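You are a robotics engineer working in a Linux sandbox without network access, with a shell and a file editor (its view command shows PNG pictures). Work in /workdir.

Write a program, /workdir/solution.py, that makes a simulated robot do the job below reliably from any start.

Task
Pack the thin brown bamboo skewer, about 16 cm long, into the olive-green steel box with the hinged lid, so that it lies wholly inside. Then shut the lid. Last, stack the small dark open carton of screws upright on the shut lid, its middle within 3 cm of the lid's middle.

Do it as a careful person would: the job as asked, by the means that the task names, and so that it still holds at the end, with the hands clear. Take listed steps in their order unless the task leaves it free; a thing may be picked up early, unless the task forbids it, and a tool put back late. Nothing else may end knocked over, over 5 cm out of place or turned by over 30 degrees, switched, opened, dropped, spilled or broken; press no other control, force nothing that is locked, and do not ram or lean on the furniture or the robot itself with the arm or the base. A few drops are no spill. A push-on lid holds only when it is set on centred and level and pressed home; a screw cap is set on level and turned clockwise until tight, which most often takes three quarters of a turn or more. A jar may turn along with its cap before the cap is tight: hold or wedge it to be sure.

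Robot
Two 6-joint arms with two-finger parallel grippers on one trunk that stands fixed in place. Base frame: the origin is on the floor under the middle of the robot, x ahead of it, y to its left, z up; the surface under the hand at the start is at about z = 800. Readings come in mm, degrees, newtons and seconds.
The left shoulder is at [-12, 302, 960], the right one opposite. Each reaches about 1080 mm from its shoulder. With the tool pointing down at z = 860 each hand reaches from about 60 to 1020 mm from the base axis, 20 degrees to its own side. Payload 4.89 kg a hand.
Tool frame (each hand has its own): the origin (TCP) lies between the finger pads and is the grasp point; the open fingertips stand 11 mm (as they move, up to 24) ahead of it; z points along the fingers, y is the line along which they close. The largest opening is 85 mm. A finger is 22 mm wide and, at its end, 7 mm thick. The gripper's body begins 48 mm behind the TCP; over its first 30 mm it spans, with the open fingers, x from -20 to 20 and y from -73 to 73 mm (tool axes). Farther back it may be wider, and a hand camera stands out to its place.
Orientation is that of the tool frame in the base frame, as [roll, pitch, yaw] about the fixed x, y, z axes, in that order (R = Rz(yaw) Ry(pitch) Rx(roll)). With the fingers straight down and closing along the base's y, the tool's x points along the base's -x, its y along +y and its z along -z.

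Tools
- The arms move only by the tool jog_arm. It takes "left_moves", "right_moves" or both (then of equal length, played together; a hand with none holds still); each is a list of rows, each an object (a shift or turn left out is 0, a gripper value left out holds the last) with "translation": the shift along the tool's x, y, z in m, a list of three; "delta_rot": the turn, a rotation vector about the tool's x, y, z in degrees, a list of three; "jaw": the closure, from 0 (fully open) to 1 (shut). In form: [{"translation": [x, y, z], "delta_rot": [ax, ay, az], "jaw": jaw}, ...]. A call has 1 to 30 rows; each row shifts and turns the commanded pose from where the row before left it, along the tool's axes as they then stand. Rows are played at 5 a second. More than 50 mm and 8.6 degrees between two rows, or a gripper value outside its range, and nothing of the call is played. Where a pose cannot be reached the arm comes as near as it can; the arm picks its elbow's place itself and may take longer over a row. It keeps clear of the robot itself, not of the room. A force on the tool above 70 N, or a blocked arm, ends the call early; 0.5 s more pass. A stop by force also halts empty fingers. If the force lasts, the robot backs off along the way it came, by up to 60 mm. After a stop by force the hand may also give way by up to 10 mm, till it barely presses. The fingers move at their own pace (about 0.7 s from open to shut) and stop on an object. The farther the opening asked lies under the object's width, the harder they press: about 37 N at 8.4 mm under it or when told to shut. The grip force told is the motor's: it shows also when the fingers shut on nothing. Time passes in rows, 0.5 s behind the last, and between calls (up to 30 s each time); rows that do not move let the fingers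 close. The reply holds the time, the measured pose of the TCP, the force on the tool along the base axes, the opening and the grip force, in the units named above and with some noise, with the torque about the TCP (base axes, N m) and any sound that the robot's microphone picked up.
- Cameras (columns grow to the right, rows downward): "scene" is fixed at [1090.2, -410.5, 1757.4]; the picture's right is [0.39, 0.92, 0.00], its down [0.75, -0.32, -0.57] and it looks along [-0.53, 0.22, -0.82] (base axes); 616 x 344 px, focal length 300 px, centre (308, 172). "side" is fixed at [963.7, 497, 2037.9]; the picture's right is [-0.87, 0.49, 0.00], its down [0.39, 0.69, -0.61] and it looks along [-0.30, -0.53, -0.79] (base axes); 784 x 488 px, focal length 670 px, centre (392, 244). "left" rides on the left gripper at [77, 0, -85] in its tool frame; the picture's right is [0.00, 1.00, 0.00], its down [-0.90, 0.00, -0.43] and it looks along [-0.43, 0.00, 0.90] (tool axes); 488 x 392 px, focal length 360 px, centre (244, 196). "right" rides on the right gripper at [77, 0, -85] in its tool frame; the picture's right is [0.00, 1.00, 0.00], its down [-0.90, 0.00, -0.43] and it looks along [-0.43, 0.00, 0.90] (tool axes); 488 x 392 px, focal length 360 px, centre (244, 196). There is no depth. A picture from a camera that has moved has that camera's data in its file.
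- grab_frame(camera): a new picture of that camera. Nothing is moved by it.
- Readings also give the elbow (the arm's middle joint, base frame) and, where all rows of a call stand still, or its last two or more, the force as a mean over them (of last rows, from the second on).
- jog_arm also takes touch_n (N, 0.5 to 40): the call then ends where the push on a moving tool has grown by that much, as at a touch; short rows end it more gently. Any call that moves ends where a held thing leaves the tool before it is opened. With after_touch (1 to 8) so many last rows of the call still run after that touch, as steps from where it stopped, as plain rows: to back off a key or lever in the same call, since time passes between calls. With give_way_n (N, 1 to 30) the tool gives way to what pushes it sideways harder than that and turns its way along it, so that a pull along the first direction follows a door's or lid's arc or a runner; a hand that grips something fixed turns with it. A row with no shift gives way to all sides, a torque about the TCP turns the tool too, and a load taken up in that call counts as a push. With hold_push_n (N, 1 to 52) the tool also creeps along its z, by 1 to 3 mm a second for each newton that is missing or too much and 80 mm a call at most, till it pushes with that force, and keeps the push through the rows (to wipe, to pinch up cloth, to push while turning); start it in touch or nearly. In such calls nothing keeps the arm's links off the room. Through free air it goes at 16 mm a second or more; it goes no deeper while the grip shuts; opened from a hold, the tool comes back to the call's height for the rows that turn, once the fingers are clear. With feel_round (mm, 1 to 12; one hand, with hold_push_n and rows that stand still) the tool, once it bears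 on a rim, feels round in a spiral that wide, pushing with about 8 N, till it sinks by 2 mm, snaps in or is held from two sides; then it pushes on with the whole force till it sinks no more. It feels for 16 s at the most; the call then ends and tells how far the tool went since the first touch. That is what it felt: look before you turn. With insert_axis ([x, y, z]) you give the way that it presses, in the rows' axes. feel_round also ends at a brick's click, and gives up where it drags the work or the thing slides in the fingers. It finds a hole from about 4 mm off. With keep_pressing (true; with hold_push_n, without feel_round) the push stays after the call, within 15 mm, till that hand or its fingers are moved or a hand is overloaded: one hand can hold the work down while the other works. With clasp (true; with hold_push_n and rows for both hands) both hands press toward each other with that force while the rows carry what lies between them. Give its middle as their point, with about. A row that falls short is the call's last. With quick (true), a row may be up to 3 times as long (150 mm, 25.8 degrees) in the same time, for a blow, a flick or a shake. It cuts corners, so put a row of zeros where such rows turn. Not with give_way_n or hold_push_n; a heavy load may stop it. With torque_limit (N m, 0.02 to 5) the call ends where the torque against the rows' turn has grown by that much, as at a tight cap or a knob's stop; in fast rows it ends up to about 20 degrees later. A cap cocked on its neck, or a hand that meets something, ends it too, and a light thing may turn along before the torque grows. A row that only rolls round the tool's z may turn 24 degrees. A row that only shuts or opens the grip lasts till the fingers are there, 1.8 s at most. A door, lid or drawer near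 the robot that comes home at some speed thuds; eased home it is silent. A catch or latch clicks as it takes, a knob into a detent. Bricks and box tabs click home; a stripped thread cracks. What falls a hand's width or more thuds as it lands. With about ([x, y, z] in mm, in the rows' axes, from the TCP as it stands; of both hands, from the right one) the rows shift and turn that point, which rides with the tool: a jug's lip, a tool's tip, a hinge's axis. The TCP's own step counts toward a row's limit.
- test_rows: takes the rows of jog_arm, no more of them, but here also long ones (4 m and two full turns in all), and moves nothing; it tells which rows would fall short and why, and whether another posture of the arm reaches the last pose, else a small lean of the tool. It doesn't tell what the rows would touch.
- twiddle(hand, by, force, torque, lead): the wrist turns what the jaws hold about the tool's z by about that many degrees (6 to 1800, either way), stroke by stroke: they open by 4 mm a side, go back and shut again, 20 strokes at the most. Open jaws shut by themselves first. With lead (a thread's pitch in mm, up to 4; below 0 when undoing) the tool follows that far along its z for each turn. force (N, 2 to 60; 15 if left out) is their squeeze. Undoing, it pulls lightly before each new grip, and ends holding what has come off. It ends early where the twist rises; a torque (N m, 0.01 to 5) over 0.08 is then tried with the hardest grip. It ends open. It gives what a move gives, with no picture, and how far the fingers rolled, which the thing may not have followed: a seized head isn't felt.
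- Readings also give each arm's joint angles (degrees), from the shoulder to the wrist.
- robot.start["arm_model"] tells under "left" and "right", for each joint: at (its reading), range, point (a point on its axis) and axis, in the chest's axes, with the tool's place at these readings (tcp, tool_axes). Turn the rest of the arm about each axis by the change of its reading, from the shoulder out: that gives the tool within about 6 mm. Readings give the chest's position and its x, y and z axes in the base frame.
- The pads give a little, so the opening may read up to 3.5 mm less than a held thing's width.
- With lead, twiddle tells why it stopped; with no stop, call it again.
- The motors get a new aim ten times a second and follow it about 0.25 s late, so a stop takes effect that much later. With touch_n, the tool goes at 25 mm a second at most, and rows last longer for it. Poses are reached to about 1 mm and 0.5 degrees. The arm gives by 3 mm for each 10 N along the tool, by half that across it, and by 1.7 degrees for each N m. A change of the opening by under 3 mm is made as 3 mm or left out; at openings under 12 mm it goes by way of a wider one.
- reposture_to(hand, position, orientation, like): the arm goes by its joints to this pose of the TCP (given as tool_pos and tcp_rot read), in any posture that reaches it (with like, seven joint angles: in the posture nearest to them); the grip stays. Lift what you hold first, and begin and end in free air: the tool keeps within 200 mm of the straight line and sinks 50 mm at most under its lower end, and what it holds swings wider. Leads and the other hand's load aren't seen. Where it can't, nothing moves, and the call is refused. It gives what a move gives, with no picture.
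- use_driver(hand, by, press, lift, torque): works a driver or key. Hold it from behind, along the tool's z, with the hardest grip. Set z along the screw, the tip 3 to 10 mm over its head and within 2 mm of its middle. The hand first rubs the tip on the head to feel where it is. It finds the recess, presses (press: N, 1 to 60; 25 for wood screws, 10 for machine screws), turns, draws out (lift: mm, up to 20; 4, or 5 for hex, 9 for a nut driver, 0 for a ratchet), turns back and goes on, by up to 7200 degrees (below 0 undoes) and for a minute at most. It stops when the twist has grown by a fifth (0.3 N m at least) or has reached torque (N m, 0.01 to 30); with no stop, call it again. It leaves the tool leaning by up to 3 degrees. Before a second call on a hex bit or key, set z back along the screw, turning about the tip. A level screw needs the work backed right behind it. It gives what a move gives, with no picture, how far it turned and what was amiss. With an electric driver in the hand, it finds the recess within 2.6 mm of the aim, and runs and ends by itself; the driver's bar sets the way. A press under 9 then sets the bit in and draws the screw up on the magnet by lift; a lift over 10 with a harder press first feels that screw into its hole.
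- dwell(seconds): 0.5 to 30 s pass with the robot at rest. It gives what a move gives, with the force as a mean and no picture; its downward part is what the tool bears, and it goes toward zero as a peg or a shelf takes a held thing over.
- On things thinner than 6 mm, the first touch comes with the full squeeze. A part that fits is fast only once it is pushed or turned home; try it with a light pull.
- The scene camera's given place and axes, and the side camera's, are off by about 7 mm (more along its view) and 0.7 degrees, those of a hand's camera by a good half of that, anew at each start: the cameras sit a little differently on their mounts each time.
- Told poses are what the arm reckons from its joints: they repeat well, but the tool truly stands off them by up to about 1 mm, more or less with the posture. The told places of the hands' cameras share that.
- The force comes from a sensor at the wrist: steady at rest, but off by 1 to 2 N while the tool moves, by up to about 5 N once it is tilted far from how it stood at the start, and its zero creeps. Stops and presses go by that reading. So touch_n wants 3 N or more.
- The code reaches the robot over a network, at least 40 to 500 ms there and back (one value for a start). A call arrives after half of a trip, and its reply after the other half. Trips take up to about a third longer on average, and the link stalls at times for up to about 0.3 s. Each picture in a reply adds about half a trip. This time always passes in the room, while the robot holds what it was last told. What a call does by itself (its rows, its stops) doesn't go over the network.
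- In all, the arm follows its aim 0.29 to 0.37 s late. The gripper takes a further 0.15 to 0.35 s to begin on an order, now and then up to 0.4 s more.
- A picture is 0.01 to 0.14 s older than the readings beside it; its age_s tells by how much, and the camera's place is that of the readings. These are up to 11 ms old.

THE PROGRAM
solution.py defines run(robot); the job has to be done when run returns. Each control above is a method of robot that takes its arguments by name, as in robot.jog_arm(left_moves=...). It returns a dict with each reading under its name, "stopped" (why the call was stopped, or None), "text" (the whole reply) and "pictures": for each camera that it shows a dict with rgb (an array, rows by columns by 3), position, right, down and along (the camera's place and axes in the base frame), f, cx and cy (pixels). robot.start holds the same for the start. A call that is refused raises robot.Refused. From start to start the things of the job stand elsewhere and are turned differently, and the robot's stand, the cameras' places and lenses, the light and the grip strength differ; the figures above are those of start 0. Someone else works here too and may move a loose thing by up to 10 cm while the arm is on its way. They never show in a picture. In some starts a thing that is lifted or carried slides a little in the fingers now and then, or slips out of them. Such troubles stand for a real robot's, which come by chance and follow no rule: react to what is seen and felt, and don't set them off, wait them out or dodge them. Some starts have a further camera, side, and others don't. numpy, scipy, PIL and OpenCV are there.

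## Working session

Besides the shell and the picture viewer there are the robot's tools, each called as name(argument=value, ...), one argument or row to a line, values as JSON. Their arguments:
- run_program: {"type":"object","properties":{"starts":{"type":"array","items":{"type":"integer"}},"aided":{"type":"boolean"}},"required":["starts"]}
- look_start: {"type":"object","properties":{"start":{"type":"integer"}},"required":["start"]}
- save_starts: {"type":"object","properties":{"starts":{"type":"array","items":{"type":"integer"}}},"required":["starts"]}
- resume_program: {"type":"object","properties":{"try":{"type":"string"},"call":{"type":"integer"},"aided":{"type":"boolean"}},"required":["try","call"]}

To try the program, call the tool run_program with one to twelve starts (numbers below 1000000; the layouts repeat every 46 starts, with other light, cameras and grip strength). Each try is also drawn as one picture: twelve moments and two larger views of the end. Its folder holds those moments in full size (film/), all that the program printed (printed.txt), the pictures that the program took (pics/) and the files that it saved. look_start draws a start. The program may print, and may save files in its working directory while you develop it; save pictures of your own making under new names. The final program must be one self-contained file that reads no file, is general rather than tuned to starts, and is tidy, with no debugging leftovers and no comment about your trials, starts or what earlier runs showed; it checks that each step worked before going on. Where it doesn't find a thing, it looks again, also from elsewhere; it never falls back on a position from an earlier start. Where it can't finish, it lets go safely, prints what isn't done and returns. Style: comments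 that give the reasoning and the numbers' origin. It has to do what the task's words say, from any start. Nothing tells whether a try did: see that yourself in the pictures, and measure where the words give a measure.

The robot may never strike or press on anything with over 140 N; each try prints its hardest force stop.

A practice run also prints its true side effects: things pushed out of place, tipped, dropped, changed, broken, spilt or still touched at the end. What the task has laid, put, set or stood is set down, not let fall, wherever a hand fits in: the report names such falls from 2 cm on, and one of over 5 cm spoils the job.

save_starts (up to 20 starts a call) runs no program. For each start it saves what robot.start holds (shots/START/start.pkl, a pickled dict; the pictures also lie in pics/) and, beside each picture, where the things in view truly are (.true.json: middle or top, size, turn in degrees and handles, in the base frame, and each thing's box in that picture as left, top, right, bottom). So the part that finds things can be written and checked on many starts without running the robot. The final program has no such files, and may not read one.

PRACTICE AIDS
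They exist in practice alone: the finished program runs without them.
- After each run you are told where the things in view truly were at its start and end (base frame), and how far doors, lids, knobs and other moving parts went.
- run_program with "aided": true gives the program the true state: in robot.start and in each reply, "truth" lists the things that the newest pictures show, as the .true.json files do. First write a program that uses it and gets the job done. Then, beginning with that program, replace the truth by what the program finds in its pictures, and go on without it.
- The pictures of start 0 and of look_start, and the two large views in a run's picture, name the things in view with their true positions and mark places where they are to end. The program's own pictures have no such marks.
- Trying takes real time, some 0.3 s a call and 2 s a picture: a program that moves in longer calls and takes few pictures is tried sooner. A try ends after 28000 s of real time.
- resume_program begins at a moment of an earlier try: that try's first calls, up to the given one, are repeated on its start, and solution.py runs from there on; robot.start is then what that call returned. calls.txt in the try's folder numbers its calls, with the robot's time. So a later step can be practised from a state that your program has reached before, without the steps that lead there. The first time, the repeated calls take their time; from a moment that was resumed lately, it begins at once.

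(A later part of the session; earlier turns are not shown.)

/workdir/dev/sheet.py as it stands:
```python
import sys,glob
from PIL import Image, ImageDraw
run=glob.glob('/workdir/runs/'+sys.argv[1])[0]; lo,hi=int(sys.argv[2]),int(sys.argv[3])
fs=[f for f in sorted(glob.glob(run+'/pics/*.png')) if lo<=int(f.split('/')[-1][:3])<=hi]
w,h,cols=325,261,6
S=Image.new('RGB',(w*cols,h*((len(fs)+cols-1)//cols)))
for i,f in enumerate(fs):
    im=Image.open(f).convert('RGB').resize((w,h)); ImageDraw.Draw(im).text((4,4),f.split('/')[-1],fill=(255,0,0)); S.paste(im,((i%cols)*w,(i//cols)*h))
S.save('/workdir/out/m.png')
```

run_program(
  starts=[42528,42575,42622,42669,42716,42763,42810,42857,42904,42951,42998,43045],
)

```text
start 42528: the program ran to its end; ended at 146 s after 65 calls; force stops 0; side effects: none; picture: runs/046_start42528/film.png
truly, at the start (base frame, mm): long bamboo skewer middle [896.0, -34.0, 802.0], turned -51.0 degrees; steel battery box middle [560.0, 40.0, 842.0], turned 13.0 degrees; battery box lid middle [541.0, 121.0, 949.0], turned to 105.0 degrees (shut 0.0, open 105.0); box of wood screws middle [414.0, -209.0, 826.0], turned -90.0 degrees; flight battery middle [685.0, 300.0, 814.0], turned -90.0 degrees; red lead of the blue battery middle [696.0, 224.0, 804.0]; black lead of the blue battery middle [706.0, 225.0, 803.0]; blue battery plug middle [685.0, 171.0, 804.0], turned 0.0 degrees
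truly, at the end (base frame, mm): long bamboo skewer middle [560.0, 41.0, 806.0], turned -168.0 degrees; steel battery box middle [560.0, 39.0, 842.0], turned 13.0 degrees; battery box lid middle [560.0, 37.0, 890.0], turned to -0.0 degrees (shut 0.0, open 105.0); box of wood screws middle [557.0, 56.0, 917.0], turned -166.0 degrees
truly, parts that move: battery box lid turns from 0 (shut) to 105 (open) degrees: 105 at the start, -0 to 105 on the way, -0 at the end; front left motor turns from 0 (shut) to 360 (open) degrees: -0 at the start, -0 to -0 on the way, -0 at the end; rear left motor turns from 0 (shut) to 360 (open) degrees: 0 at the start, 0 to 0 on the way, 0 at the end; flight camera turns from 0 (shut) to 50 (open) degrees: 17 at the start, 17 to 17 on the way, 17 at the end; pitch stick turns from -26 (shut) to 26 (open) degrees: 0 at the start, 0 to 0 on the way, 0 at the end
Done: the skewer is packed, the lid shut and the carton stacked on it.

start 42575: the program ran to its end; ended at 147 s after 68 calls; force stops 0; side effects: none; picture: runs/046_start42575/film.png
truly, at the start (base frame, mm): long bamboo skewer middle [896.0, -134.0, 802.0], turned -51.0 degrees; steel battery box middle [508.0, 37.0, 842.0], turned 87.0 degrees; battery box lid middle [425.0, 41.0, 949.0], turned to 105.0 degrees (shut 0.0, open 105.0); box of wood screws middle [501.0, -289.0, 826.0], turned -90.0 degrees
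truly, at the end (base frame, mm): long bamboo skewer middle [515.0, 37.0, 806.0], turned -92.0 degrees; steel battery box middle [512.0, 38.0, 842.0], turned 87.0 degrees; battery box lid middle [515.0, 38.0, 890.0], turned to -0.0 degrees (shut 0.0, open 105.0); box of wood screws middle [496.0, 41.0, 917.0], turned -93.0 degrees; anticlockwise spare propeller middle [430.0, -560.0, 803.0], turned -96.0 degrees; clockwise spare propeller middle [490.0, -560.0, 803.0], turned -78.0 degrees; marker pen middle [430.0, 760.0, 809.0], turned -80.0 degrees
truly, parts that move: battery box lid turns from 0 (shut) to 105 (open) degrees: 105 at the start, -0 to 105 on the way, -0 at the end; front left motor turns from 0 (shut) to 360 (open) degrees: -0 at the start, -0 to -0 on the way, -0 at the end; pitch stick turns from -26 (shut) to 26 (open) degrees: 0 at the start, 0 to 0 on the way, 0 at the end; flight camera turns from 0 (shut) to 50 (open) degrees: 17 at the start, 17 to 17 on the way, 17 at the end
Done: the skewer is packed, the lid shut and the carton stacked on it.

start 42622: the program ran to its end; ended at 138 s after 66 calls; force stops 0; side effects: none; picture: runs/046_start42622/film.png
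truly, at the start (base frame, mm): long bamboo skewer middle [846.0, -34.0, 802.0], turned -51.0 degrees; steel battery box middle [460.0, 188.0, 842.0], turned 121.0 degrees; battery box lid middle [389.0, 145.0, 949.0], turned to 105.0 degrees (shut 0.0, open 105.0); box of wood screws middle [441.0, -219.0, 826.0], turned -90.0 degrees
truly, at the end (base frame, mm): long bamboo skewer middle [458.0, 191.0, 806.0], turned -58.0 degrees; steel battery box middle [458.0, 189.0, 842.0], turned 122.0 degrees; battery box lid middle [460.0, 190.0, 890.0], turned to -0.0 degrees (shut 0.0, open 105.0); box of wood screws middle [442.0, 181.0, 917.0], turned -58.0 degrees; purple battery plug middle [540.0, -589.0, 804.0], turned 0.0 degrees
truly, parts that move: battery box lid turns from 0 (shut) to 105 (open) degrees: 105 at the start, -0 to 105 on the way, -0 at the end; front left motor turns from 0 (shut) to 360 (open) degrees: -0 at the start, -0 to -0 on the way, -0 at the end; rear left motor turns from 0 (shut) to 360 (open) degrees: 0 at the start, 0 to 0 on the way, 0 at the end; pitch stick turns from -26 (shut) to 26 (open) degrees: 0 at the start, 0 to 0 on the way, 0 at the end; flight camera turns from 0 (shut) to 50 (open) degrees: 17 at the start, 17 to 17 on the way, 17 at the end; throttle stick turns from -26 (shut) to 26 (open) degrees: -26 at the start, -26 to -26 on the way, -26 at the end
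Done: the skewer is packed, the lid shut and the carton stacked on it.

start 42669: the program ran to its end; ended at 221 s after 90 calls; force stops 0; side effects: none; picture: runs/046_start42669/film.png
truly, at the start (base frame, mm): long bamboo skewer middle [946.0, -134.0, 802.0], turned -51.0 degrees; steel battery box middle [531.0, 433.0, 842.0], turned 128.0 degrees; battery box lid middle [465.0, 382.0, 949.0], turned to 105.0 degrees (shut 0.0, open 105.0); box of wood screws middle [661.0, -182.0, 826.0], turned -90.0 degrees; anticlockwise spare propeller middle [480.0, -560.0, 803.0], turned -96.0 degrees; clockwise spare propeller middle [540.0, -560.0, 803.0], turned -78.0 degrees; flight battery middle [640.0, -560.0, 814.0], turned -90.0 degrees
truly, at the end (base frame, mm): long bamboo skewer middle [530.0, 428.0, 806.0], turned 128.0 degrees; steel battery box middle [529.0, 433.0, 842.0], turned 129.0 degrees; battery box lid middle [530.0, 434.0, 890.0], turned to -0.0 degrees (shut 0.0, open 105.0); box of wood screws middle [514.0, 423.0, 917.0], turned -51.0 degrees; anticlockwise spare propeller middle [480.0, -560.0, 803.0], turned -96.0 degrees; clockwise spare propeller middle [540.0, -560.0, 803.0], turned -78.0 degrees
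truly, parts that move: battery box lid turns from 0 (shut) to 105 (open) degrees: 105 at the start, -0 to 105 on the way, -0 at the end; arming switch slides from 0 (shut) to 10 (open) mm: 0 at the start, 0 to 0 on the way, 0 at the end; beeper switch slides from 0 (shut) to 10 (open) mm: 0 at the start, 0 to 0 on the way, 0 at the end; pitch stick turns from -26 (shut) to 26 (open) degrees: 0 at the start, 0 to 0 on the way, 0 at the end; throttle stick turns from -26 (shut) to 26 (open) degrees: -26 at the start, -26 to -26 on the way, -26 at the end; radio power switch slides from 0 (shut) to 10 (open) mm: 0 at the start, 0 to 0 on the way, 0 at the end; front left motor turns from 0 (shut) to 360 (open) degrees: -0 at the start, -0 to -0 on the way, -0 at the end; flight camera turns from 0 (shut) to 50 (open) degrees: 17 at the start, 17 to 17 on the way, 17 at the end
Done: the skewer is packed, the lid shut and the carton stacked on it.

start 42716: the program ran to its end; ended at 151 s after 72 calls; force stops 0; side effects: none; picture: runs/046_start42716/film.png
truly, at the start (base frame, mm): long bamboo skewer middle [896.0, -34.0, 802.0], turned -51.0 degrees; steel battery box middle [570.0, 123.0, 842.0], turned -81.0 degrees; battery box lid middle [652.0, 136.0, 949.0], turned to 105.0 degrees (shut 0.0, open 105.0); box of wood screws middle [446.0, 81.0, 826.0], turned -90.0 degrees
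truly, at the end (base frame, mm): long bamboo skewer middle [568.0, 120.0, 806.0], turned 99.0 degrees; steel battery box middle [568.0, 122.0, 842.0], turned -81.0 degrees; battery box lid middle [565.0, 121.0, 890.0], turned to -0.0 degrees (shut 0.0, open 105.0); box of wood screws middle [582.0, 129.0, 917.0], turned -82.0 degrees
truly, parts that move: battery box lid turns from 0 (shut) to 105 (open) degrees: 105 at the start, -0 to 105 on the way, -0 at the end; front left motor turns from 0 (shut) to 360 (open) degrees: -0 at the start, -0 to -0 on the way, -0 at the end; rear left motor turns from 0 (shut) to 360 (open) degrees: 0 at the start, 0 to 0 on the way, 0 at the end; flight camera turns from 0 (shut) to 50 (open) degrees: 17 at the start, 17 to 17 on the way, 17 at the end; quadcopter battery connector turns from -10 (shut) to 60 (open) degrees: -0 at the start, -0 to -0 on the way, -0 at the end
Done: the skewer is packed, the lid shut and the carton stacked on it.

start 42763: the program ran to its end; ended at 192 s after 84 calls; force stops 0; side effects: none; picture: runs/046_start42763/film.png
truly, at the start (base frame, mm): long bamboo skewer middle [896.0, -84.0, 802.0], turned -51.0 degrees; steel battery box middle [514.0, 222.0, 842.0], turned 57.0 degrees; battery box lid middle [444.0, 267.0, 949.0], turned to 105.0 degrees (shut 0.0, open 105.0); box of wood screws middle [439.0, -316.0, 826.0], turned -90.0 degrees
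truly, at the end (base frame, mm): long bamboo skewer middle [516.0, 223.0, 806.0], turned 59.0 degrees; steel battery box middle [516.0, 221.0, 842.0], turned 58.0 degrees; battery box lid middle [517.0, 220.0, 890.0], turned to -0.0 degrees (shut 0.0, open 105.0); box of wood screws middle [501.0, 231.0, 917.0], turned 58.0 degrees; anticlockwise spare propeller middle [430.0, -510.0, 803.0], turned -96.0 degrees; clockwise spare propeller middle [490.0, -510.0, 803.0], turned -78.0 degrees
truly, parts that move: battery box lid turns from 0 (shut) to 105 (open) degrees: 105 at the start, -0 to 105 on the way, -0 at the end; arming switch slides from 0 (shut) to 10 (open) mm: 0 at the start, 0 to 0 on the way, 0 at the end; pitch stick turns from -26 (shut) to 26 (open) degrees: 0 at the start, 0 to 0 on the way, 0 at the end; front left motor turns from 0 (shut) to 360 (open) degrees: -0 at the start, -0 to -0 on the way, -0 at the end; flight camera turns from 0 (shut) to 50 (open) degrees: 17 at the start, 17 to 17 on the way, 17 at the end; radio power switch slides from 0 (shut) to 10 (open) mm: 0 at the start, 0 to 0 on the way, 0 at the end
Setback: what the hand held has slipped out.
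Done: the skewer is packed, the lid shut and the carton stacked on it.

start 42810: the program ran to its end; ended at 161 s after 66 calls; force stops 0; side effects: none; picture: runs/046_start42810/film.png
truly, at the start (base frame, mm): long bamboo skewer middle [896.0, -34.0, 802.0], turned -51.0 degrees; steel battery box middle [527.0, 434.0, 842.0], turned -10.0 degrees; battery box lid middle [542.0, 516.0, 949.0], turned to 105.0 degrees (shut 0.0, open 105.0); box of wood screws middle [495.0, -47.0, 826.0], turned -90.0 degrees
truly, at the end (base frame, mm): long bamboo skewer middle [526.0, 434.0, 806.0], turned 168.0 degrees; steel battery box middle [526.0, 433.0, 842.0], turned -11.0 degrees; battery box lid middle [526.0, 431.0, 890.0], turned to -0.0 degrees (shut 0.0, open 105.0); box of wood screws middle [530.0, 449.0, 917.0], turned 170.0 degrees
truly, parts that move: battery box lid turns from 0 (shut) to 105 (open) degrees: 105 at the start, -0 to 105 on the way, -0 at the end; arming switch slides from 0 (shut) to 10 (open) mm: 0 at the start, 0 to 0 on the way, 0 at the end; pitch stick turns from -26 (shut) to 26 (open) degrees: 0 at the start, 0 to 0 on the way, 0 at the end; beeper switch slides from 0 (shut) to 10 (open) mm: 0 at the start, 0 to 0 on the way, 0 at the end; radio power switch slides from 0 (shut) to 10 (open) mm: 0 at the start, 0 to 0 on the way, 0 at the end; throttle stick turns from -26 (shut) to 26 (open) degrees: -26 at the start, -26 to -26 on the way, -26 at the end; flight camera turns from 0 (shut) to 50 (open) degrees: 17 at the start, 17 to 17 on the way, 17 at the end; front left motor turns from 0 (shut) to 360 (open) degrees: -0 at the start, -0 to -0 on the way, -0 at the end
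Done: the skewer is packed, the lid shut and the carton stacked on it.

start 42857: the program ran to its end; ended at 153 s after 63 calls; force stops 0; side effects: none; picture: runs/046_start42857/film.png
truly, at the start (base frame, mm): long bamboo skewer middle [846.0, -84.0, 802.0], turned -51.0 degrees; steel battery box middle [460.0, 68.0, 842.0], turned -103.0 degrees; battery box lid middle [541.0, 50.0, 949.0], turned to 105.0 degrees (shut 0.0, open 105.0); box of wood screws middle [404.0, -175.0, 826.0], turned -90.0 degrees; flight battery middle [635.0, 250.0, 814.0], turned -90.0 degrees; red lead of the blue battery middle [646.0, 175.0, 804.0]; blue battery plug middle [635.0, 122.0, 804.0], turned 0.0 degrees; black lead of the blue battery middle [656.0, 175.0, 803.0]; arming switch middle [629.0, 470.0, 840.0], slid to 0.0 (shut 0.0, open 10.0); pitch stick middle [673.0, 467.0, 851.0], turned to 0.0 degrees (shut -26.0, open 26.0); front left propeller middle [809.0, 157.0, 835.0], turned -90.0 degrees
truly, at the end (base frame, mm): long bamboo skewer middle [461.0, 67.0, 806.0], turned 78.0 degrees; steel battery box middle [461.0, 68.0, 842.0], turned -102.0 degrees; battery box lid middle [458.0, 68.0, 890.0], turned to -0.0 degrees (shut 0.0, open 105.0); box of wood screws middle [477.0, 63.0, 917.0], turned 77.0 degrees; anticlockwise spare propeller middle [380.0, -510.0, 803.0], turned -96.0 degrees; clockwise spare propeller middle [440.0, -510.0, 803.0], turned -78.0 degrees; purple battery plug middle [540.0, -638.0, 804.0], turned 0.0 degrees
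truly, parts that move: battery box lid turns from 0 (shut) to 105 (open) degrees: 105 at the start, -0 to 105 on the way, -0 at the end; arming switch slides from 0 (shut) to 10 (open) mm: 0 at the start, 0 to 0 on the way, 0 at the end; pitch stick turns from -26 (shut) to 26 (open) degrees: 0 at the start, 0 to 0 on the way, 0 at the end; front left motor turns from 0 (shut) to 360 (open) degrees: -0 at the start, -0 to -0 on the way, -0 at the end; rear left motor turns from 0 (shut) to 360 (open) degrees: 0 at the start, 0 to 0 on the way, 0 at the end; flight camera turns from 0 (shut) to 50 (open) degrees: 17 at the start, 17 to 17 on the way, 17 at the end
Done: the skewer is packed, the lid shut and the carton stacked on it.

start 42904: the program ran to its end; ended at 154 s after 71 calls; force stops 0; side effects: none; picture: runs/046_start42904/film.png
truly, at the start (base frame, mm): long bamboo skewer middle [846.0, -34.0, 802.0], turned -51.0 degrees; steel battery box middle [438.0, 441.0, 842.0], turned -51.0 degrees; battery box lid middle [503.0, 493.0, 949.0], turned to 105.0 degrees (shut 0.0, open 105.0); box of wood screws middle [426.0, -155.0, 826.0], turned -90.0 degrees; arming switch middle [629.0, 520.0, 840.0], slid to 0.0 (shut 0.0, open 10.0); beeper switch middle [629.0, 610.0, 840.0], slid to 0.0 (shut 0.0, open 10.0); pitch stick middle [673.0, 517.0, 851.0], turned to 0.0 degrees (shut -26.0, open 26.0); throttle stick middle [664.0, 603.0, 849.0], turned to -26.0 degrees (shut -26.0, open 26.0); radio power switch middle [677.0, 565.0, 840.0], slid to 0.0 (shut 0.0, open 10.0); radio transmitter middle [669.0, 560.0, 818.0], turned -90.0 degrees; circuit board middle [615.0, 730.0, 804.0], turned -90.0 degrees
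truly, at the end (base frame, mm): long bamboo skewer middle [441.0, 440.0, 806.0], turned 130.0 degrees; steel battery box middle [441.0, 442.0, 842.0], turned -50.0 degrees; battery box lid middle [439.0, 441.0, 890.0], turned to -0.0 degrees (shut 0.0, open 105.0); box of wood screws middle [459.0, 451.0, 917.0], turned 129.0 degrees; purple battery plug middle [540.0, -589.0, 804.0], turned 0.0 degrees; beeper switch middle [629.0, 610.0, 840.0], slid to 0.0 (shut 0.0, open 10.0)
truly, parts that move: battery box lid turns from 0 (shut) to 105 (open) degrees: 105 at the start, -0 to 105 on the way, -0 at the end; arming switch slides from 0 (shut) to 10 (open) mm: 0 at the start, 0 to 0 on the way, 0 at the end; beeper switch slides from 0 (shut) to 10 (open) mm: 0 at the start, 0 to 0 on the way, 0 at the end; pitch stick turns from -26 (shut) to 26 (open) degrees: 0 at the start, 0 to 0 on the way, 0 at the end; throttle stick turns from -26 (shut) to 26 (open) degrees: -26 at the start, -26 to -26 on the way, -26 at the end; radio power switch slides from 0 (shut) to 10 (open) mm: 0 at the start, 0 to 0 on the way, 0 at the end; front left motor turns from 0 (shut) to 360 (open) degrees: -0 at the start, -0 to -0 on the way, -0 at the end; rear left motor turns from 0 (shut) to 360 (open) degrees: 0 at the start, 0 to 0 on the way, 0 at the end
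Done: the skewer is packed, the lid shut and the carton stacked on it.

start 42951: the program ran to its end; ended at 165 s after 72 calls; force stops 0; side effects: none; picture: runs/046_start42951/film.png
truly, at the start (base frame, mm): long bamboo skewer middle [946.0, -134.0, 802.0], turned -51.0 degrees; steel battery box middle [580.0, 169.0, 842.0], turned -68.0 degrees; battery box lid middle [657.0, 200.0, 949.0], turned to 105.0 degrees (shut 0.0, open 105.0); box of wood screws middle [616.0, -258.0, 826.0], turned -90.0 degrees
truly, at the end (base frame, mm): long bamboo skewer middle [581.0, 170.0, 806.0], turned 113.0 degrees; steel battery box middle [582.0, 169.0, 842.0], turned -67.0 degrees; battery box lid middle [579.0, 168.0, 890.0], turned to -0.0 degrees (shut 0.0, open 105.0); box of wood screws middle [600.0, 174.0, 917.0], turned 112.0 degrees; anticlockwise spare propeller middle [480.0, -560.0, 803.0], turned -96.0 degrees
truly, parts that move: battery box lid turns from 0 (shut) to 105 (open) degrees: 105 at the start, -0 to 105 on the way, -0 at the end; arming switch slides from 0 (shut) to 10 (open) mm: 0 at the start, 0 to 0 on the way, 0 at the end; pitch stick turns from -26 (shut) to 26 (open) degrees: 0 at the start, 0 to 0 on the way, 0 at the end; flight camera turns from 0 (shut) to 50 (open) degrees: 17 at the start, 17 to 17 on the way, 17 at the end; front left motor turns from 0 (shut) to 360 (open) degrees: -0 at the start, -0 to -0 on the way, -0 at the end; rear left motor turns from 0 (shut) to 360 (open) degrees: 0 at the start, 0 to 0 on the way, 0 at the end; radio power switch slides from 0 (shut) to 10 (open) mm: 0 at the start, 0 to 0 on the way, 0 at the end; throttle stick turns from -26 (shut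) to 26 (open) degrees: -26 at the start, -26 to -26 on the way, -26 at the end
Done: the skewer is packed, the lid shut and the carton stacked on it.

start 42998: the program ran to its end; ended at 171 s after 85 calls; force stops 0; side effects: none; picture: runs/046_start42998/film.png
truly, at the start (base frame, mm): long bamboo skewer middle [846.0, -84.0, 802.0], turned -51.0 degrees; steel battery box middle [492.0, 63.0, 842.0], turned 90.0 degrees; battery box lid middle [409.0, 63.0, 949.0], turned to 105.0 degrees (shut 0.0, open 105.0); box of wood screws middle [459.0, -241.0, 826.0], turned -90.0 degrees
truly, at the end (base frame, mm): long bamboo skewer middle [495.0, 61.0, 806.0], turned 90.0 degrees; steel battery box middle [495.0, 63.0, 842.0], turned 90.0 degrees; battery box lid middle [497.0, 63.0, 890.0], turned to -0.0 degrees (shut 0.0, open 105.0); box of wood screws middle [477.0, 66.0, 917.0], turned -91.0 degrees; anticlockwise spare propeller middle [380.0, -510.0, 803.0], turned -96.0 degrees; clockwise spare propeller middle [440.0, -510.0, 803.0], turned -78.0 degrees; purple battery plug middle [540.0, -639.0, 804.0], turned 0.0 degrees
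truly, parts that move: battery box lid turns from 0 (shut) to 105 (open) degrees: 105 at the start, -0 to 105 on the way, -0 at the end; front left motor turns from 0 (shut) to 360 (open) degrees: -0 at the start, -0 to -0 on the way, -0 at the end; rear left motor turns from 0 (shut) to 360 (open) degrees: 0 at the start, 0 to 0 on the way, 0 at the end; flight camera turns from 0 (shut) to 50 (open) degrees: 17 at the start, 17 to 17 on the way, 17 at the end; quadcopter battery connector turns from -10 (shut) to 60 (open) degrees: -0 at the start, -0 to -0 on the way, -0 at the end
Setback: what the hand held has slipped out.
Done: the skewer is packed, the lid shut and the carton stacked on it.

start 43045: the program ran to its end; ended at 178 s after 84 calls; force stops 0; side effects: none; picture: runs/046_start43045/film.png
truly, at the start (base frame, mm): long bamboo skewer middle [896.0, -84.0, 802.0], turned -51.0 degrees; steel battery box middle [550.0, 49.0, 842.0], turned -177.0 degrees; battery box lid middle [554.0, -34.0, 949.0], turned to 105.0 degrees (shut 0.0, open 105.0); box of wood screws middle [579.0, -213.0, 826.0], turned -90.0 degrees
truly, at the end (base frame, mm): long bamboo skewer middle [550.0, 49.0, 806.0], turned 3.0 degrees; steel battery box middle [550.0, 49.0, 842.0], turned -177.0 degrees; battery box lid middle [549.0, 51.0, 890.0], turned to -0.0 degrees (shut 0.0, open 105.0); box of wood screws middle [550.0, 33.0, 917.0], turned 3.0 degrees; anticlockwise spare propeller middle [430.0, -510.0, 803.0], turned -96.0 degrees
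truly, parts that move: battery box lid turns from 0 (shut) to 105 (open) degrees: 105 at the start, -0 to 105 on the way, -0 at the end; front left motor turns from 0 (shut) to 360 (open) degrees: -0 at the start, -0 to -0 on the way, -0 at the end; flight camera turns from 0 (shut) to 50 (open) degrees: 17 at the start, 17 to 17 on the way, 17 at the end; arming switch slides from 0 (shut) to 10 (open) mm: 0 at the start, 0 to 0 on the way, 0 at the end; pitch stick turns from -26 (shut) to 26 (open) degrees: 0 at the start, 0 to 0 on the way, 0 at the end
Setback: what the hand held has slipped out.
Done: the skewer is packed, the lid shut and the carton stacked on it.
```

run_program(
  starts=[43092,43139,43186,43233,43280,43327,43374,43421,43468,43515],
)

```text
start 43092: the program ran to its end; ended at 138 s after 65 calls; force stops 0; side effects: none; picture: runs/047_start43092/film.png
truly, at the start (base frame, mm): long bamboo skewer middle [896.0, -84.0, 802.0], turned -51.0 degrees; steel battery box middle [505.0, 56.0, 842.0], turned 161.0 degrees; battery box lid middle [478.0, -23.0, 949.0], turned to 105.0 degrees (shut 0.0, open 105.0); box of wood screws middle [475.0, -207.0, 826.0], turned -90.0 degrees
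truly, at the end (base frame, mm): long bamboo skewer middle [502.0, 59.0, 806.0], turned -18.0 degrees; steel battery box middle [504.0, 57.0, 842.0], turned 161.0 degrees; battery box lid middle [505.0, 59.0, 890.0], turned to -0.0 degrees (shut 0.0, open 105.0); box of wood screws middle [497.0, 42.0, 917.0], turned -18.0 degrees; anticlockwise spare propeller middle [430.0, -510.0, 803.0], turned -96.0 degrees; clockwise spare propeller middle [490.0, -510.0, 803.0], turned -78.0 degrees
truly, parts that move: battery box lid turns from 0 (shut) to 105 (open) degrees: 105 at the start, -0 to 105 on the way, -0 at the end; front left motor turns from 0 (shut) to 360 (open) degrees: -0 at the start, -0 to -0 on the way, -0 at the end; flight camera turns from 0 (shut) to 50 (open) degrees: 17 at the start, 17 to 17 on the way, 17 at the end; pitch stick turns from -26 (shut) to 26 (open) degrees: 0 at the start, 0 to 0 on the way, 0 at the end
Done: the skewer is packed, the lid shut and the carton stacked on it.

start 43139: the program ran to its end; ended at 159 s after 72 calls; force stops 0; side effects: none; picture: runs/047_start43139/film.png
truly, at the start (base frame, mm): long bamboo skewer middle [846.0, -134.0, 802.0], turned -51.0 degrees; steel battery box middle [464.0, 172.0, 842.0], turned -151.0 degrees; battery box lid middle [504.0, 99.0, 949.0], turned to 105.0 degrees (shut 0.0, open 105.0); box of wood screws middle [375.0, 1.0, 826.0], turned -90.0 degrees; arming switch middle [629.0, 420.0, 840.0], slid to 0.0 (shut 0.0, open 10.0); pitch stick middle [673.0, 417.0, 851.0], turned to 0.0 degrees (shut -26.0, open 26.0); throttle stick middle [664.0, 503.0, 849.0], turned to -26.0 degrees (shut -26.0, open 26.0); radio power switch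 middle [677.0, 465.0, 840.0], slid to 0.0 (shut 0.0, open 10.0); beeper switch middle [629.0, 510.0, 840.0], slid to 0.0 (shut 0.0, open 10.0); radio transmitter middle [669.0, 460.0, 818.0], turned -90.0 degrees; flight battery middle [635.0, 200.0, 814.0], turned -90.0 degrees
truly, at the end (base frame, mm): long bamboo skewer middle [465.0, 171.0, 806.0], turned 29.0 degrees; steel battery box middle [463.0, 171.0, 842.0], turned -150.0 degrees; battery box lid middle [462.0, 173.0, 890.0], turned to -0.0 degrees (shut 0.0, open 105.0); box of wood screws middle [471.0, 155.0, 917.0], turned 29.0 degrees; anticlockwise spare propeller middle [380.0, -560.0, 803.0], turned -96.0 degrees; clockwise spare propeller middle [440.0, -560.0, 803.0], turned -78.0 degrees; flight battery middle [540.0, -560.0, 814.0], turned -90.0 degrees
truly, parts that move: battery box lid turns from 0 (shut) to 105 (open) degrees: 105 at the start, -0 to 105 on the way, -0 at the end; arming switch slides from 0 (shut) to 10 (open) mm: 0 at the start, 0 to 0 on the way, 0 at the end; pitch stick turns from -26 (shut) to 26 (open) degrees: 0 at the start, 0 to 0 on the way, 0 at the end; throttle stick turns from -26 (shut) to 26 (open) degrees: -26 at the start, -26 to -26 on the way, -26 at the end; radio power switch slides from 0 (shut) to 10 (open) mm: 0 at the start, 0 to 0 on the way, 0 at the end; beeper switch slides from 0 (shut) to 10 (open) mm: 0 at the start, 0 to 0 on the way, 0 at the end; front left motor turns from 0 (shut) to 360 (open) degrees: -0 at the start, -0 to -0 on the way, -0 at the end; rear left motor turns from 0 (shut) to 360 (open) degrees: 0 at the start, 0 to 0 on the way, 0 at the end
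Done: the skewer is packed, the lid shut and the carton stacked on it.

start 43186: the program ran to its end; ended at 153 s after 68 calls; force stops 0; side effects: none; picture: runs/047_start43186/film.png
truly, at the start (base frame, mm): long bamboo skewer middle [896.0, -84.0, 802.0], turned -51.0 degrees; steel battery box middle [544.0, 97.0, 842.0], turned 49.0 degrees; battery box lid middle [481.0, 151.0, 949.0], turned to 105.0 degrees (shut 0.0, open 105.0); box of wood screws middle [607.0, -363.0, 826.0], turned -90.0 degrees; flight battery middle [685.0, 250.0, 814.0], turned -90.0 degrees
truly, at the end (base frame, mm): long bamboo skewer middle [546.0, 96.0, 806.0], turned -131.0 degrees; steel battery box middle [546.0, 96.0, 842.0], turned 49.0 degrees; battery box lid middle [548.0, 94.0, 890.0], turned to -0.0 degrees (shut 0.0, open 105.0); box of wood screws middle [537.0, 110.0, 917.0], turned -131.0 degrees; anticlockwise spare propeller middle [430.0, -510.0, 803.0], turned -96.0 degrees; clockwise spare propeller middle [490.0, -510.0, 803.0], turned -78.0 degrees
truly, parts that move: battery box lid turns from 0 (shut) to 105 (open) degrees: 105 at the start, -0 to 105 on the way, -0 at the end; front left motor turns from 0 (shut) to 360 (open) degrees: -0 at the start, -0 to -0 on the way, -0 at the end; flight camera turns from 0 (shut) to 50 (open) degrees: 17 at the start, 17 to 17 on the way, 17 at the end; quadcopter battery connector turns from -10 (shut) to 60 (open) degrees: -0 at the start, -0 to -0 on the way, -0 at the end; charger go key slides from 0 (shut) to 2 (open) mm: -0 at the start, -0 to -0 on the way, -0 at the end; charger end key slides from 0 (shut) to 2 (open) mm: -0 at the start, -0 to -0 on the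 way, -0 at the end
Done: the skewer is packed, the lid shut and the carton stacked on it.

start 43233: the program ran to its end; ended at 153 s after 65 calls; force stops 0; side effects: none; picture: runs/047_start43233/film.png
truly, at the start (base frame, mm): long bamboo skewer middle [846.0, -34.0, 802.0], turned -51.0 degrees; steel battery box middle [485.0, 169.0, 842.0], turned -93.0 degrees; battery box lid middle [568.0, 165.0, 949.0], turned to 105.0 degrees (shut 0.0, open 105.0); box of wood screws middle [412.0, -43.0, 826.0], turned -90.0 degrees; arming switch middle [629.0, 520.0, 840.0], slid to 0.0 (shut 0.0, open 10.0); pitch stick middle [673.0, 517.0, 851.0], turned to 0.0 degrees (shut -26.0, open 26.0); radio power switch middle [677.0, 565.0, 840.0], slid to 0.0 (shut 0.0, open 10.0); throttle stick middle [664.0, 603.0, 849.0], turned to -26.0 degrees (shut -26.0, open 26.0); beeper switch middle [629.0, 610.0, 840.0], slid to 0.0 (shut 0.0, open 10.0); radio transmitter middle [669.0, 560.0, 818.0], turned -90.0 degrees; flight battery middle [635.0, 300.0, 814.0], turned -90.0 degrees
truly, at the end (base frame, mm): long bamboo skewer middle [486.0, 168.0, 806.0], turned 87.0 degrees; steel battery box middle [485.0, 169.0, 842.0], turned -92.0 degrees; battery box lid middle [483.0, 169.0, 890.0], turned to -0.0 degrees (shut 0.0, open 105.0); box of wood screws middle [503.0, 169.0, 917.0], turned 88.0 degrees
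truly, parts that move: battery box lid turns from 0 (shut) to 105 (open) degrees: 105 at the start, -0 to 105 on the way, -0 at the end; arming switch slides from 0 (shut) to 10 (open) mm: 0 at the start, 0 to 0 on the way, 0 at the end; pitch stick turns from -26 (shut) to 26 (open) degrees: 0 at the start, 0 to 0 on the way, 0 at the end; radio power switch slides from 0 (shut) to 10 (open) mm: 0 at the start, 0 to 0 on the way, 0 at the end; throttle stick turns from -26 (shut) to 26 (open) degrees: -26 at the start, -26 to -26 on the way, -26 at the end; beeper switch slides from 0 (shut) to 10 (open) mm: 0 at the start, 0 to 0 on the way, 0 at the end; front left motor turns from 0 (shut) to 360 (open) degrees: -0 at the start, -0 to -0 on the way, -0 at the end; rear left motor turns from 0 (shut) to 360 (open) degrees: 0 at the start, 0 to 0 on the way, 0 at the end
Done: the skewer is packed, the lid shut and the carton stacked on it.

start 43280: the program ran to its end; ended at 141 s after 64 calls; force stops 0; side effects: none; picture: runs/047_start43280/film.png
truly, at the start (base frame, mm): long bamboo skewer middle [846.0, -84.0, 802.0], turned -51.0 degrees; steel battery box middle [507.0, 491.0, 842.0], turned 88.0 degrees; battery box lid middle [424.0, 494.0, 949.0], turned to 105.0 degrees (shut 0.0, open 105.0); box of wood screws middle [535.0, 83.0, 826.0], turned -90.0 degrees; arming switch middle [629.0, 470.0, 840.0], slid to 0.0 (shut 0.0, open 10.0); beeper switch middle [629.0, 560.0, 840.0], slid to 0.0 (shut 0.0, open 10.0); throttle stick middle [664.0, 553.0, 849.0], turned to -26.0 degrees (shut -26.0, open 26.0); pitch stick middle [673.0, 467.0, 851.0], turned to 0.0 degrees (shut -26.0, open 26.0); blue battery plug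 middle [635.0, 121.0, 804.0], turned 0.0 degrees; radio power switch middle [677.0, 515.0, 840.0], slid to 0.0 (shut 0.0, open 10.0); red lead of the blue battery middle [646.0, 174.0, 804.0]; black lead of the blue battery middle [656.0, 175.0, 803.0]; radio transmitter middle [669.0, 510.0, 818.0], turned -90.0 degrees; flight battery middle [635.0, 250.0, 814.0], turned -90.0 degrees
truly, at the end (base frame, mm): long bamboo skewer middle [507.0, 492.0, 806.0], turned -92.0 degrees; steel battery box middle [508.0, 493.0, 842.0], turned 89.0 degrees; battery box lid middle [510.0, 493.0, 890.0], turned to -0.0 degrees (shut 0.0, open 105.0); box of wood screws middle [492.0, 494.0, 917.0], turned -91.0 degrees; anticlockwise spare propeller middle [380.0, -510.0, 803.0], turned -96.0 degrees; clockwise spare propeller middle [440.0, -510.0, 803.0], turned -78.0 degrees; purple battery plug middle [540.0, -639.0, 804.0], turned 0.0 degrees
truly, parts that move: battery box lid turns from 0 (shut) to 105 (open) degrees: 105 at the start, -0 to 105 on the way, -0 at the end; arming switch slides from 0 (shut) to 10 (open) mm: 0 at the start, 0 to 0 on the way, 0 at the end; beeper switch slides from 0 (shut) to 10 (open) mm: 0 at the start, 0 to 0 on the way, 0 at the end; throttle stick turns from -26 (shut) to 26 (open) degrees: -26 at the start, -26 to -26 on the way, -26 at the end; pitch stick turns from -26 (shut) to 26 (open) degrees: 0 at the start, 0 to 0 on the way, 0 at the end; radio power switch slides from 0 (shut) to 10 (open) mm: 0 at the start, 0 to 0 on the way, 0 at the end; front left motor turns from 0 (shut) to 360 (open) degrees: -0 at the start, -0 to -0 on the way, -0 at the end; rear left motor turns from 0 (shut) to 360 (open) degrees: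 0 at the start, 0 to 0 on the way, 0 at the end
Done: the skewer is packed, the lid shut and the carton stacked on it.

start 43327: the program ran to its end; ended at 167 s after 82 calls; force stops 0; side effects: none; picture: runs/047_start43327/film.png
truly, at the start (base frame, mm): long bamboo skewer middle [846.0, -84.0, 802.0], turned -51.0 degrees; steel battery box middle [400.0, 48.0, 842.0], turned -84.0 degrees; battery box lid middle [483.0, 56.0, 949.0], turned to 105.0 degrees (shut 0.0, open 105.0); box of wood screws middle [460.0, -357.0, 826.0], turned -90.0 degrees; flight battery middle [635.0, 250.0, 814.0], turned -90.0 degrees; red lead of the blue battery middle [646.0, 174.0, 804.0]; black lead of the blue battery middle [656.0, 175.0, 803.0]; blue battery plug middle [635.0, 121.0, 804.0], turned 0.0 degrees; arming switch middle [629.0, 470.0, 840.0], slid to 0.0 (shut 0.0, open 10.0); pitch stick middle [673.0, 467.0, 851.0], turned to 0.0 degrees (shut -26.0, open 26.0)
truly, at the end (base frame, mm): long bamboo skewer middle [401.0, 47.0, 806.0], turned 94.0 degrees; steel battery box middle [398.0, 47.0, 842.0], turned -84.0 degrees; battery box lid middle [396.0, 47.0, 890.0], turned to -0.0 degrees (shut 0.0, open 105.0); box of wood screws middle [413.0, 50.0, 917.0], turned -83.0 degrees; anticlockwise spare propeller middle [380.0, -510.0, 803.0], turned -96.0 degrees; clockwise spare propeller middle [440.0, -510.0, 803.0], turned -78.0 degrees; purple battery plug middle [540.0, -639.0, 804.0], turned 0.0 degrees
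truly, parts that move: battery box lid turns from 0 (shut) to 105 (open) degrees: 105 at the start, -0 to 105 on the way, -0 at the end; arming switch slides from 0 (shut) to 10 (open) mm: 0 at the start, 0 to 0 on the way, 0 at the end; pitch stick turns from -26 (shut) to 26 (open) degrees: 0 at the start, 0 to 0 on the way, 0 at the end; tape lock slides from 0 (shut) to 5 (open) mm: 0 at the start, 0 to 0 on the way, 0 at the end; rear left motor turns from 0 (shut) to 360 (open) degrees: 0 at the start, 0 to 0 on the way, 0 at the end; charger go key slides from 0 (shut) to 2 (open) mm: -0 at the start, -0 to -0 on the way, -0 at the end
Setback: what the hand held has slipped out.
Done: the skewer is packed, the lid shut and the carton stacked on it.

start 43374: the program ran to its end; ended at 233 s after 90 calls; force stops 0; side effects: none; picture: runs/047_start43374/film.png
truly, at the start (base frame, mm): long bamboo skewer middle [946.0, -84.0, 802.0], turned -51.0 degrees; steel battery box middle [610.0, 320.0, 842.0], turned -79.0 degrees; battery box lid middle [692.0, 336.0, 949.0], turned to 105.0 degrees (shut 0.0, open 105.0); box of wood screws middle [514.0, -113.0, 826.0], turned -90.0 degrees
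truly, at the end (base frame, mm): long bamboo skewer middle [611.0, 320.0, 806.0], turned -77.0 degrees; steel battery box middle [611.0, 319.0, 842.0], turned -78.0 degrees; battery box lid middle [609.0, 319.0, 890.0], turned to -0.0 degrees (shut 0.0, open 105.0); box of wood screws middle [629.0, 320.0, 917.0], turned 102.0 degrees; anticlockwise spare propeller middle [480.0, -510.0, 803.0], turned -96.0 degrees
truly, parts that move: battery box lid turns from 0 (shut) to 105 (open) degrees: 105 at the start, -0 to 105 on the way, -0 at the end; arming switch slides from 0 (shut) to 10 (open) mm: 0 at the start, 0 to 0 on the way, 0 at the end; pitch stick turns from -26 (shut) to 26 (open) degrees: 0 at the start, 0 to 0 on the way, 0 at the end; radio power switch slides from 0 (shut) to 10 (open) mm: 0 at the start, 0 to 0 on the way, 0 at the end; beeper switch slides from 0 (shut) to 10 (open) mm: 0 at the start, 0 to 0 on the way, 0 at the end; throttle stick turns from -26 (shut) to 26 (open) degrees: -26 at the start, -26 to -26 on the way, -26 at the end; flight camera turns from 0 (shut) to 50 (open) degrees: 17 at the start, 17 to 17 on the way, 17 at the end; front left motor turns from 0 (shut) to 360 (open) degrees: -0 at the start, -0 to -0 on the way, -0 at the end
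Done: the skewer is packed, the lid shut and the carton stacked on it.

start 43421: the program ran to its end; ended at 291 s after 115 calls; force stops 0; side effects: none; picture: runs/047_start43421/film.png
truly, at the start (base frame, mm): long bamboo skewer middle [896.0, -134.0, 802.0], turned -51.0 degrees; steel battery box middle [441.0, 111.0, 842.0], turned 91.0 degrees; battery box lid middle [358.0, 110.0, 949.0], turned to 105.0 degrees (shut 0.0, open 105.0); box of wood screws middle [561.0, 73.0, 826.0], turned -90.0 degrees; arming switch middle [679.0, 420.0, 840.0], slid to 0.0 (shut 0.0, open 10.0); pitch stick middle [723.0, 417.0, 851.0], turned to 0.0 degrees (shut -26.0, open 26.0); radio power switch middle [727.0, 465.0, 840.0], slid to 0.0 (shut 0.0, open 10.0); throttle stick middle [714.0, 503.0, 849.0], turned to -26.0 degrees (shut -26.0, open 26.0); beeper switch middle [679.0, 510.0, 840.0], slid to 0.0 (shut 0.0, open 10.0); flight battery middle [685.0, 200.0, 814.0], turned -90.0 degrees; radio transmitter middle [719.0, 460.0, 818.0], turned -90.0 degrees; red lead of the blue battery middle [696.0, 124.0, 804.0]; black lead of the blue battery middle [706.0, 125.0, 803.0]; flight camera middle [868.0, 207.0, 842.0], turned to 17.0 degrees (shut 0.0, open 50.0)
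truly, at the end (base frame, mm): long bamboo skewer middle [438.0, 109.0, 806.0], turned -92.0 degrees; steel battery box middle [441.0, 112.0, 842.0], turned 91.0 degrees; battery box lid middle [443.0, 112.0, 890.0], turned to -0.0 degrees (shut 0.0, open 105.0); box of wood screws middle [422.0, 110.0, 917.0], turned 91.0 degrees; anticlockwise spare propeller middle [430.0, -560.0, 803.0], turned -96.0 degrees; clockwise spare propeller middle [490.0, -560.0, 803.0], turned -78.0 degrees; marker pen middle [430.0, 760.0, 809.0], turned -80.0 degrees
truly, parts that move: battery box lid turns from 0 (shut) to 105 (open) degrees: 105 at the start, -0 to 105 on the way, -0 at the end; arming switch slides from 0 (shut) to 10 (open) mm: 0 at the start, 0 to 0 on the way, 0 at the end; pitch stick turns from -26 (shut) to 26 (open) degrees: 0 at the start, 0 to 0 on the way, 0 at the end; radio power switch slides from 0 (shut) to 10 (open) mm: 0 at the start, 0 to 0 on the way, 0 at the end; throttle stick turns from -26 (shut) to 26 (open) degrees: -26 at the start, -26 to -26 on the way, -26 at the end; beeper switch slides from 0 (shut) to 10 (open) mm: 0 at the start, 0 to 0 on the way, 0 at the end; flight camera turns from 0 (shut) to 50 (open) degrees: 17 at the start, 17 to 17 on the way, 17 at the end; front left motor turns from 0 (shut) to 360 (open) degrees: -0 at the start, -0 to -0 on the way, -0 at the end
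Setback: what the hand held has slipped out.
Done: the skewer is packed, the lid shut and the carton stacked on it.

start 43468: the program ran to its end; ended at 219 s after 92 calls; force stops 0; side effects: none; picture: runs/047_start43468/film.png
truly, at the start (base frame, mm): long bamboo skewer middle [946.0, -84.0, 802.0], turned -51.0 degrees; steel battery box middle [611.0, -122.0, 842.0], turned -103.0 degrees; battery box lid middle [692.0, -140.0, 949.0], turned to 105.0 degrees (shut 0.0, open 105.0); box of wood screws middle [506.0, -361.0, 826.0], turned -90.0 degrees
truly, at the end (base frame, mm): long bamboo skewer middle [611.0, -120.0, 806.0], turned -103.0 degrees; steel battery box middle [610.0, -123.0, 842.0], turned -102.0 degrees; battery box lid middle [608.0, -123.0, 890.0], turned to -0.0 degrees (shut 0.0, open 105.0); box of wood screws middle [625.0, -126.0, 917.0], turned 78.0 degrees; anticlockwise spare propeller middle [480.0, -510.0, 803.0], turned -96.0 degrees
truly, parts that move: battery box lid turns from 0 (shut) to 105 (open) degrees: 105 at the start, -0 to 105 on the way, -0 at the end; front left motor turns from 0 (shut) to 360 (open) degrees: -0 at the start, -0 to -0 on the way, -0 at the end; tape lock slides from 0 (shut) to 5 (open) mm: 0 at the start, 0 to 0 on the way, 0 at the end; flight camera turns from 0 (shut) to 50 (open) degrees: 17 at the start, 17 to 17 on the way, 17 at the end; quadcopter battery connector turns from -10 (shut) to 60 (open) degrees: -0 at the start, -0 to -0 on the way, -0 at the end; arming switch slides from 0 (shut) to 10 (open) mm: 0 at the start, 0 to 0 on the way, 0 at the end; charger go key slides from 0 (shut) to 2 (open) mm: -0 at the start, -0 to -0 on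 the way, -0 at the end
Done: the skewer is packed, the lid shut and the carton stacked on it.

start 43515: the program ran to its end; ended at 139 s after 64 calls; force stops 0; side effects: none; picture: runs/047_start43515/film.png
truly, at the start (base frame, mm): long bamboo skewer middle [846.0, -84.0, 802.0], turned -51.0 degrees; steel battery box middle [476.0, 387.0, 842.0], turned -87.0 degrees; battery box lid middle [559.0, 391.0, 949.0], turned to 105.0 degrees (shut 0.0, open 105.0); box of wood screws middle [363.0, -209.0, 826.0], turned -90.0 degrees; pitch stick middle [673.0, 467.0, 851.0], turned to 0.0 degrees (shut -26.0, open 26.0); beeper switch middle [629.0, 560.0, 840.0], slid to 0.0 (shut 0.0, open 10.0); throttle stick middle [664.0, 553.0, 849.0], turned to -26.0 degrees (shut -26.0, open 26.0); radio power switch middle [677.0, 515.0, 840.0], slid to 0.0 (shut 0.0, open 10.0); radio transmitter middle [669.0, 510.0, 818.0], turned -90.0 degrees
truly, at the end (base frame, mm): long bamboo skewer middle [474.0, 386.0, 806.0], turned 93.0 degrees; steel battery box middle [474.0, 386.0, 842.0], turned -87.0 degrees; battery box lid middle [471.0, 386.0, 890.0], turned to -0.0 degrees (shut 0.0, open 105.0); box of wood screws middle [491.0, 387.0, 917.0], turned 92.0 degrees; anticlockwise spare propeller middle [380.0, -510.0, 803.0], turned -96.0 degrees; clockwise spare propeller middle [440.0, -510.0, 803.0], turned -78.0 degrees; purple battery plug middle [540.0, -639.0, 804.0], turned 0.0 degrees
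truly, parts that move: battery box lid turns from 0 (shut) to 105 (open) degrees: 105 at the start, -0 to 105 on the way, -0 at the end; pitch stick turns from -26 (shut) to 26 (open) degrees: 0 at the start, 0 to 0 on the way, 0 at the end; beeper switch slides from 0 (shut) to 10 (open) mm: 0 at the start, 0 to 0 on the way, 0 at the end; throttle stick turns from -26 (shut) to 26 (open) degrees: -26 at the start, -26 to -26 on the way, -26 at the end; radio power switch slides from 0 (shut) to 10 (open) mm: 0 at the start, 0 to 0 on the way, 0 at the end; front left motor turns from 0 (shut) to 360 (open) degrees: -0 at the start, -0 to -0 on the way, -0 at the end; flight camera turns from 0 (shut) to 50 (open) degrees: 17 at the start, 17 to 17 on the way, 17 at the end; arming switch slides from 0 (shut) to 10 (open) mm: 0 at the start, 0 to 0 on the way, 0 at the end
Done: the skewer is packed, the lid shut and the carton stacked on it.
```

View /workdir/runs/047_start43421/film.png

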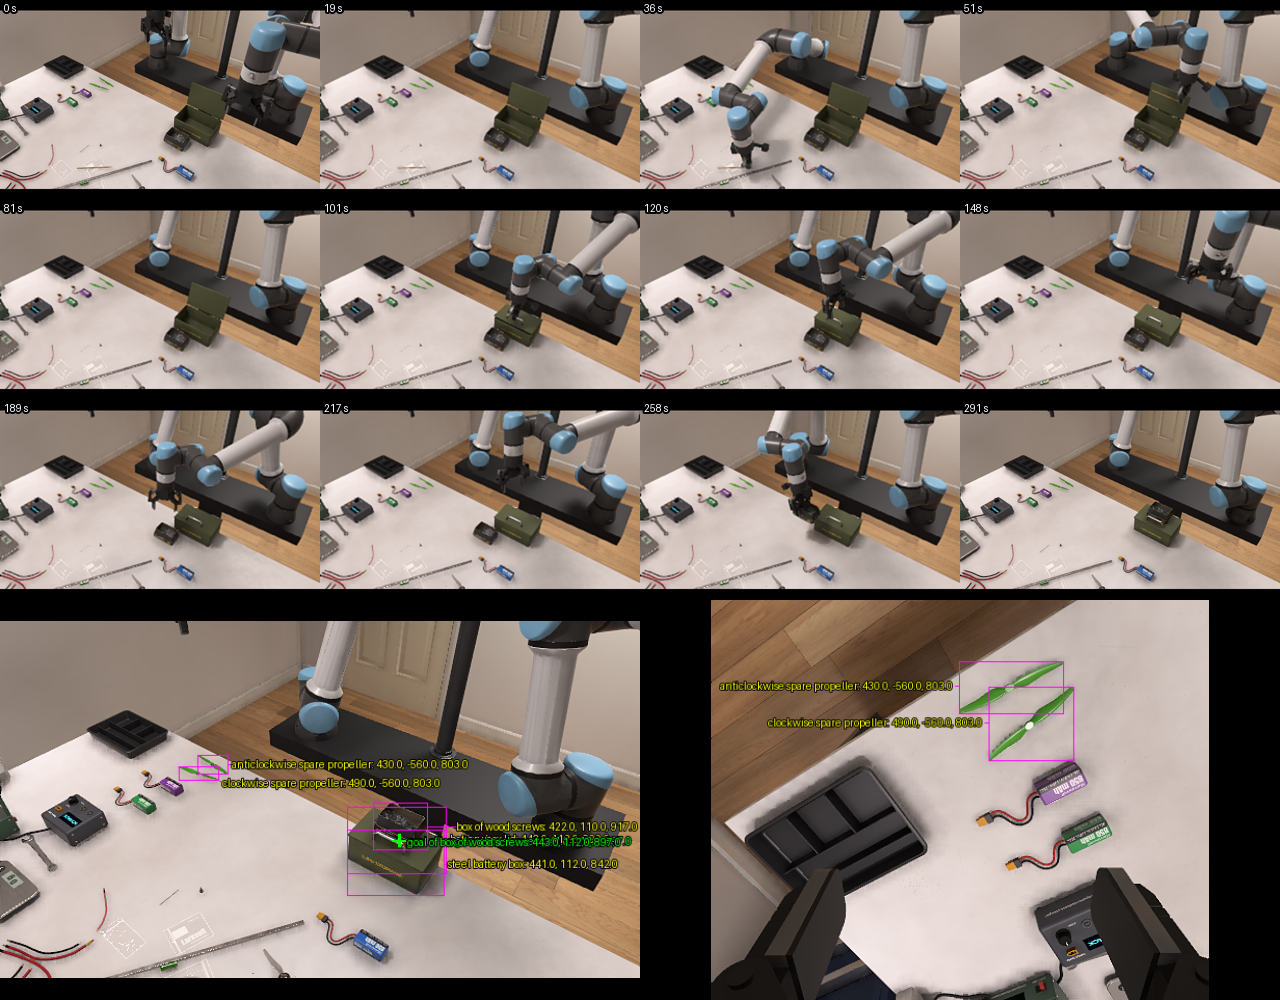

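```bash
cd /workdir; for r in runs/04[3-7]_*; do cmp -s $r/solution.py solution.py || echo DIFF $r; n=$(grep -c Setback $r/printed.txt); [ $n -gt 0 ] && echo "$r: $(grep Setback $r/printed.txt | tr '\n' ' ')"; done; ls -d runs/04[3-7]_* | wc -l; grep -l "slipped" runs/04[3-7]_*/printed.txt | wc -l; cat runs/04[3-7]_*/printed.txt | sort | uniq -c; python3 dev/sheet.py 047_start43421 0 999
```

```text
runs/043_start23237: Setback: no arm can bring the skewer to the box. Setback: what the hand held has slipped out. 
runs/043_start32917: Setback: the skewer is no longer where it was seen. 
runs/044_start41447: Setback: what the hand held has slipped out. Setback: what the hand held has slipped out. 
runs/044_start41494: Setback: what the hand held has slipped out. 
runs/044_start41635: Setback: what the hand held has slipped out. 
runs/044_start41682: Setback: what the hand held has slipped out. 
runs/044_start41729: Setback: no arm can bring the skewer to the box. Setback: what the hand held has slipped out. 
runs/044_start41870: Setback: the fingers missed the skewer. Setback: a finger met something beside the skewer. 
runs/045_start42058: Setback: the carton was not found. 
runs/045_start42199: Setback: what the hand held has slipped out. Setback: what the hand held has slipped out. Setback: what the hand held has slipped out. 
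runs/046_start42763: Setback: what the hand held has slipped out. 
runs/046_start42998: Setback: what the hand held has slipped out. 
runs/046_start43045: Setback: what the hand held has slipped out. 
runs/047_start43327: Setback: what the hand held has slipped out. 
runs/047_start43421: Setback: what the hand held has slipped out. 
49
12
     49 Done: the skewer is packed, the lid shut and the carton stacked on it.
      1 Setback: a finger met something beside the skewer.
      2 Setback: no arm can bring the skewer to the box.
      1 Setback: the carton was not found.
      1 Setback: the fingers missed the skewer.
      1 Setback: the skewer is no longer where it was seen.
     15 Setback: what the hand held has slipped out.
```

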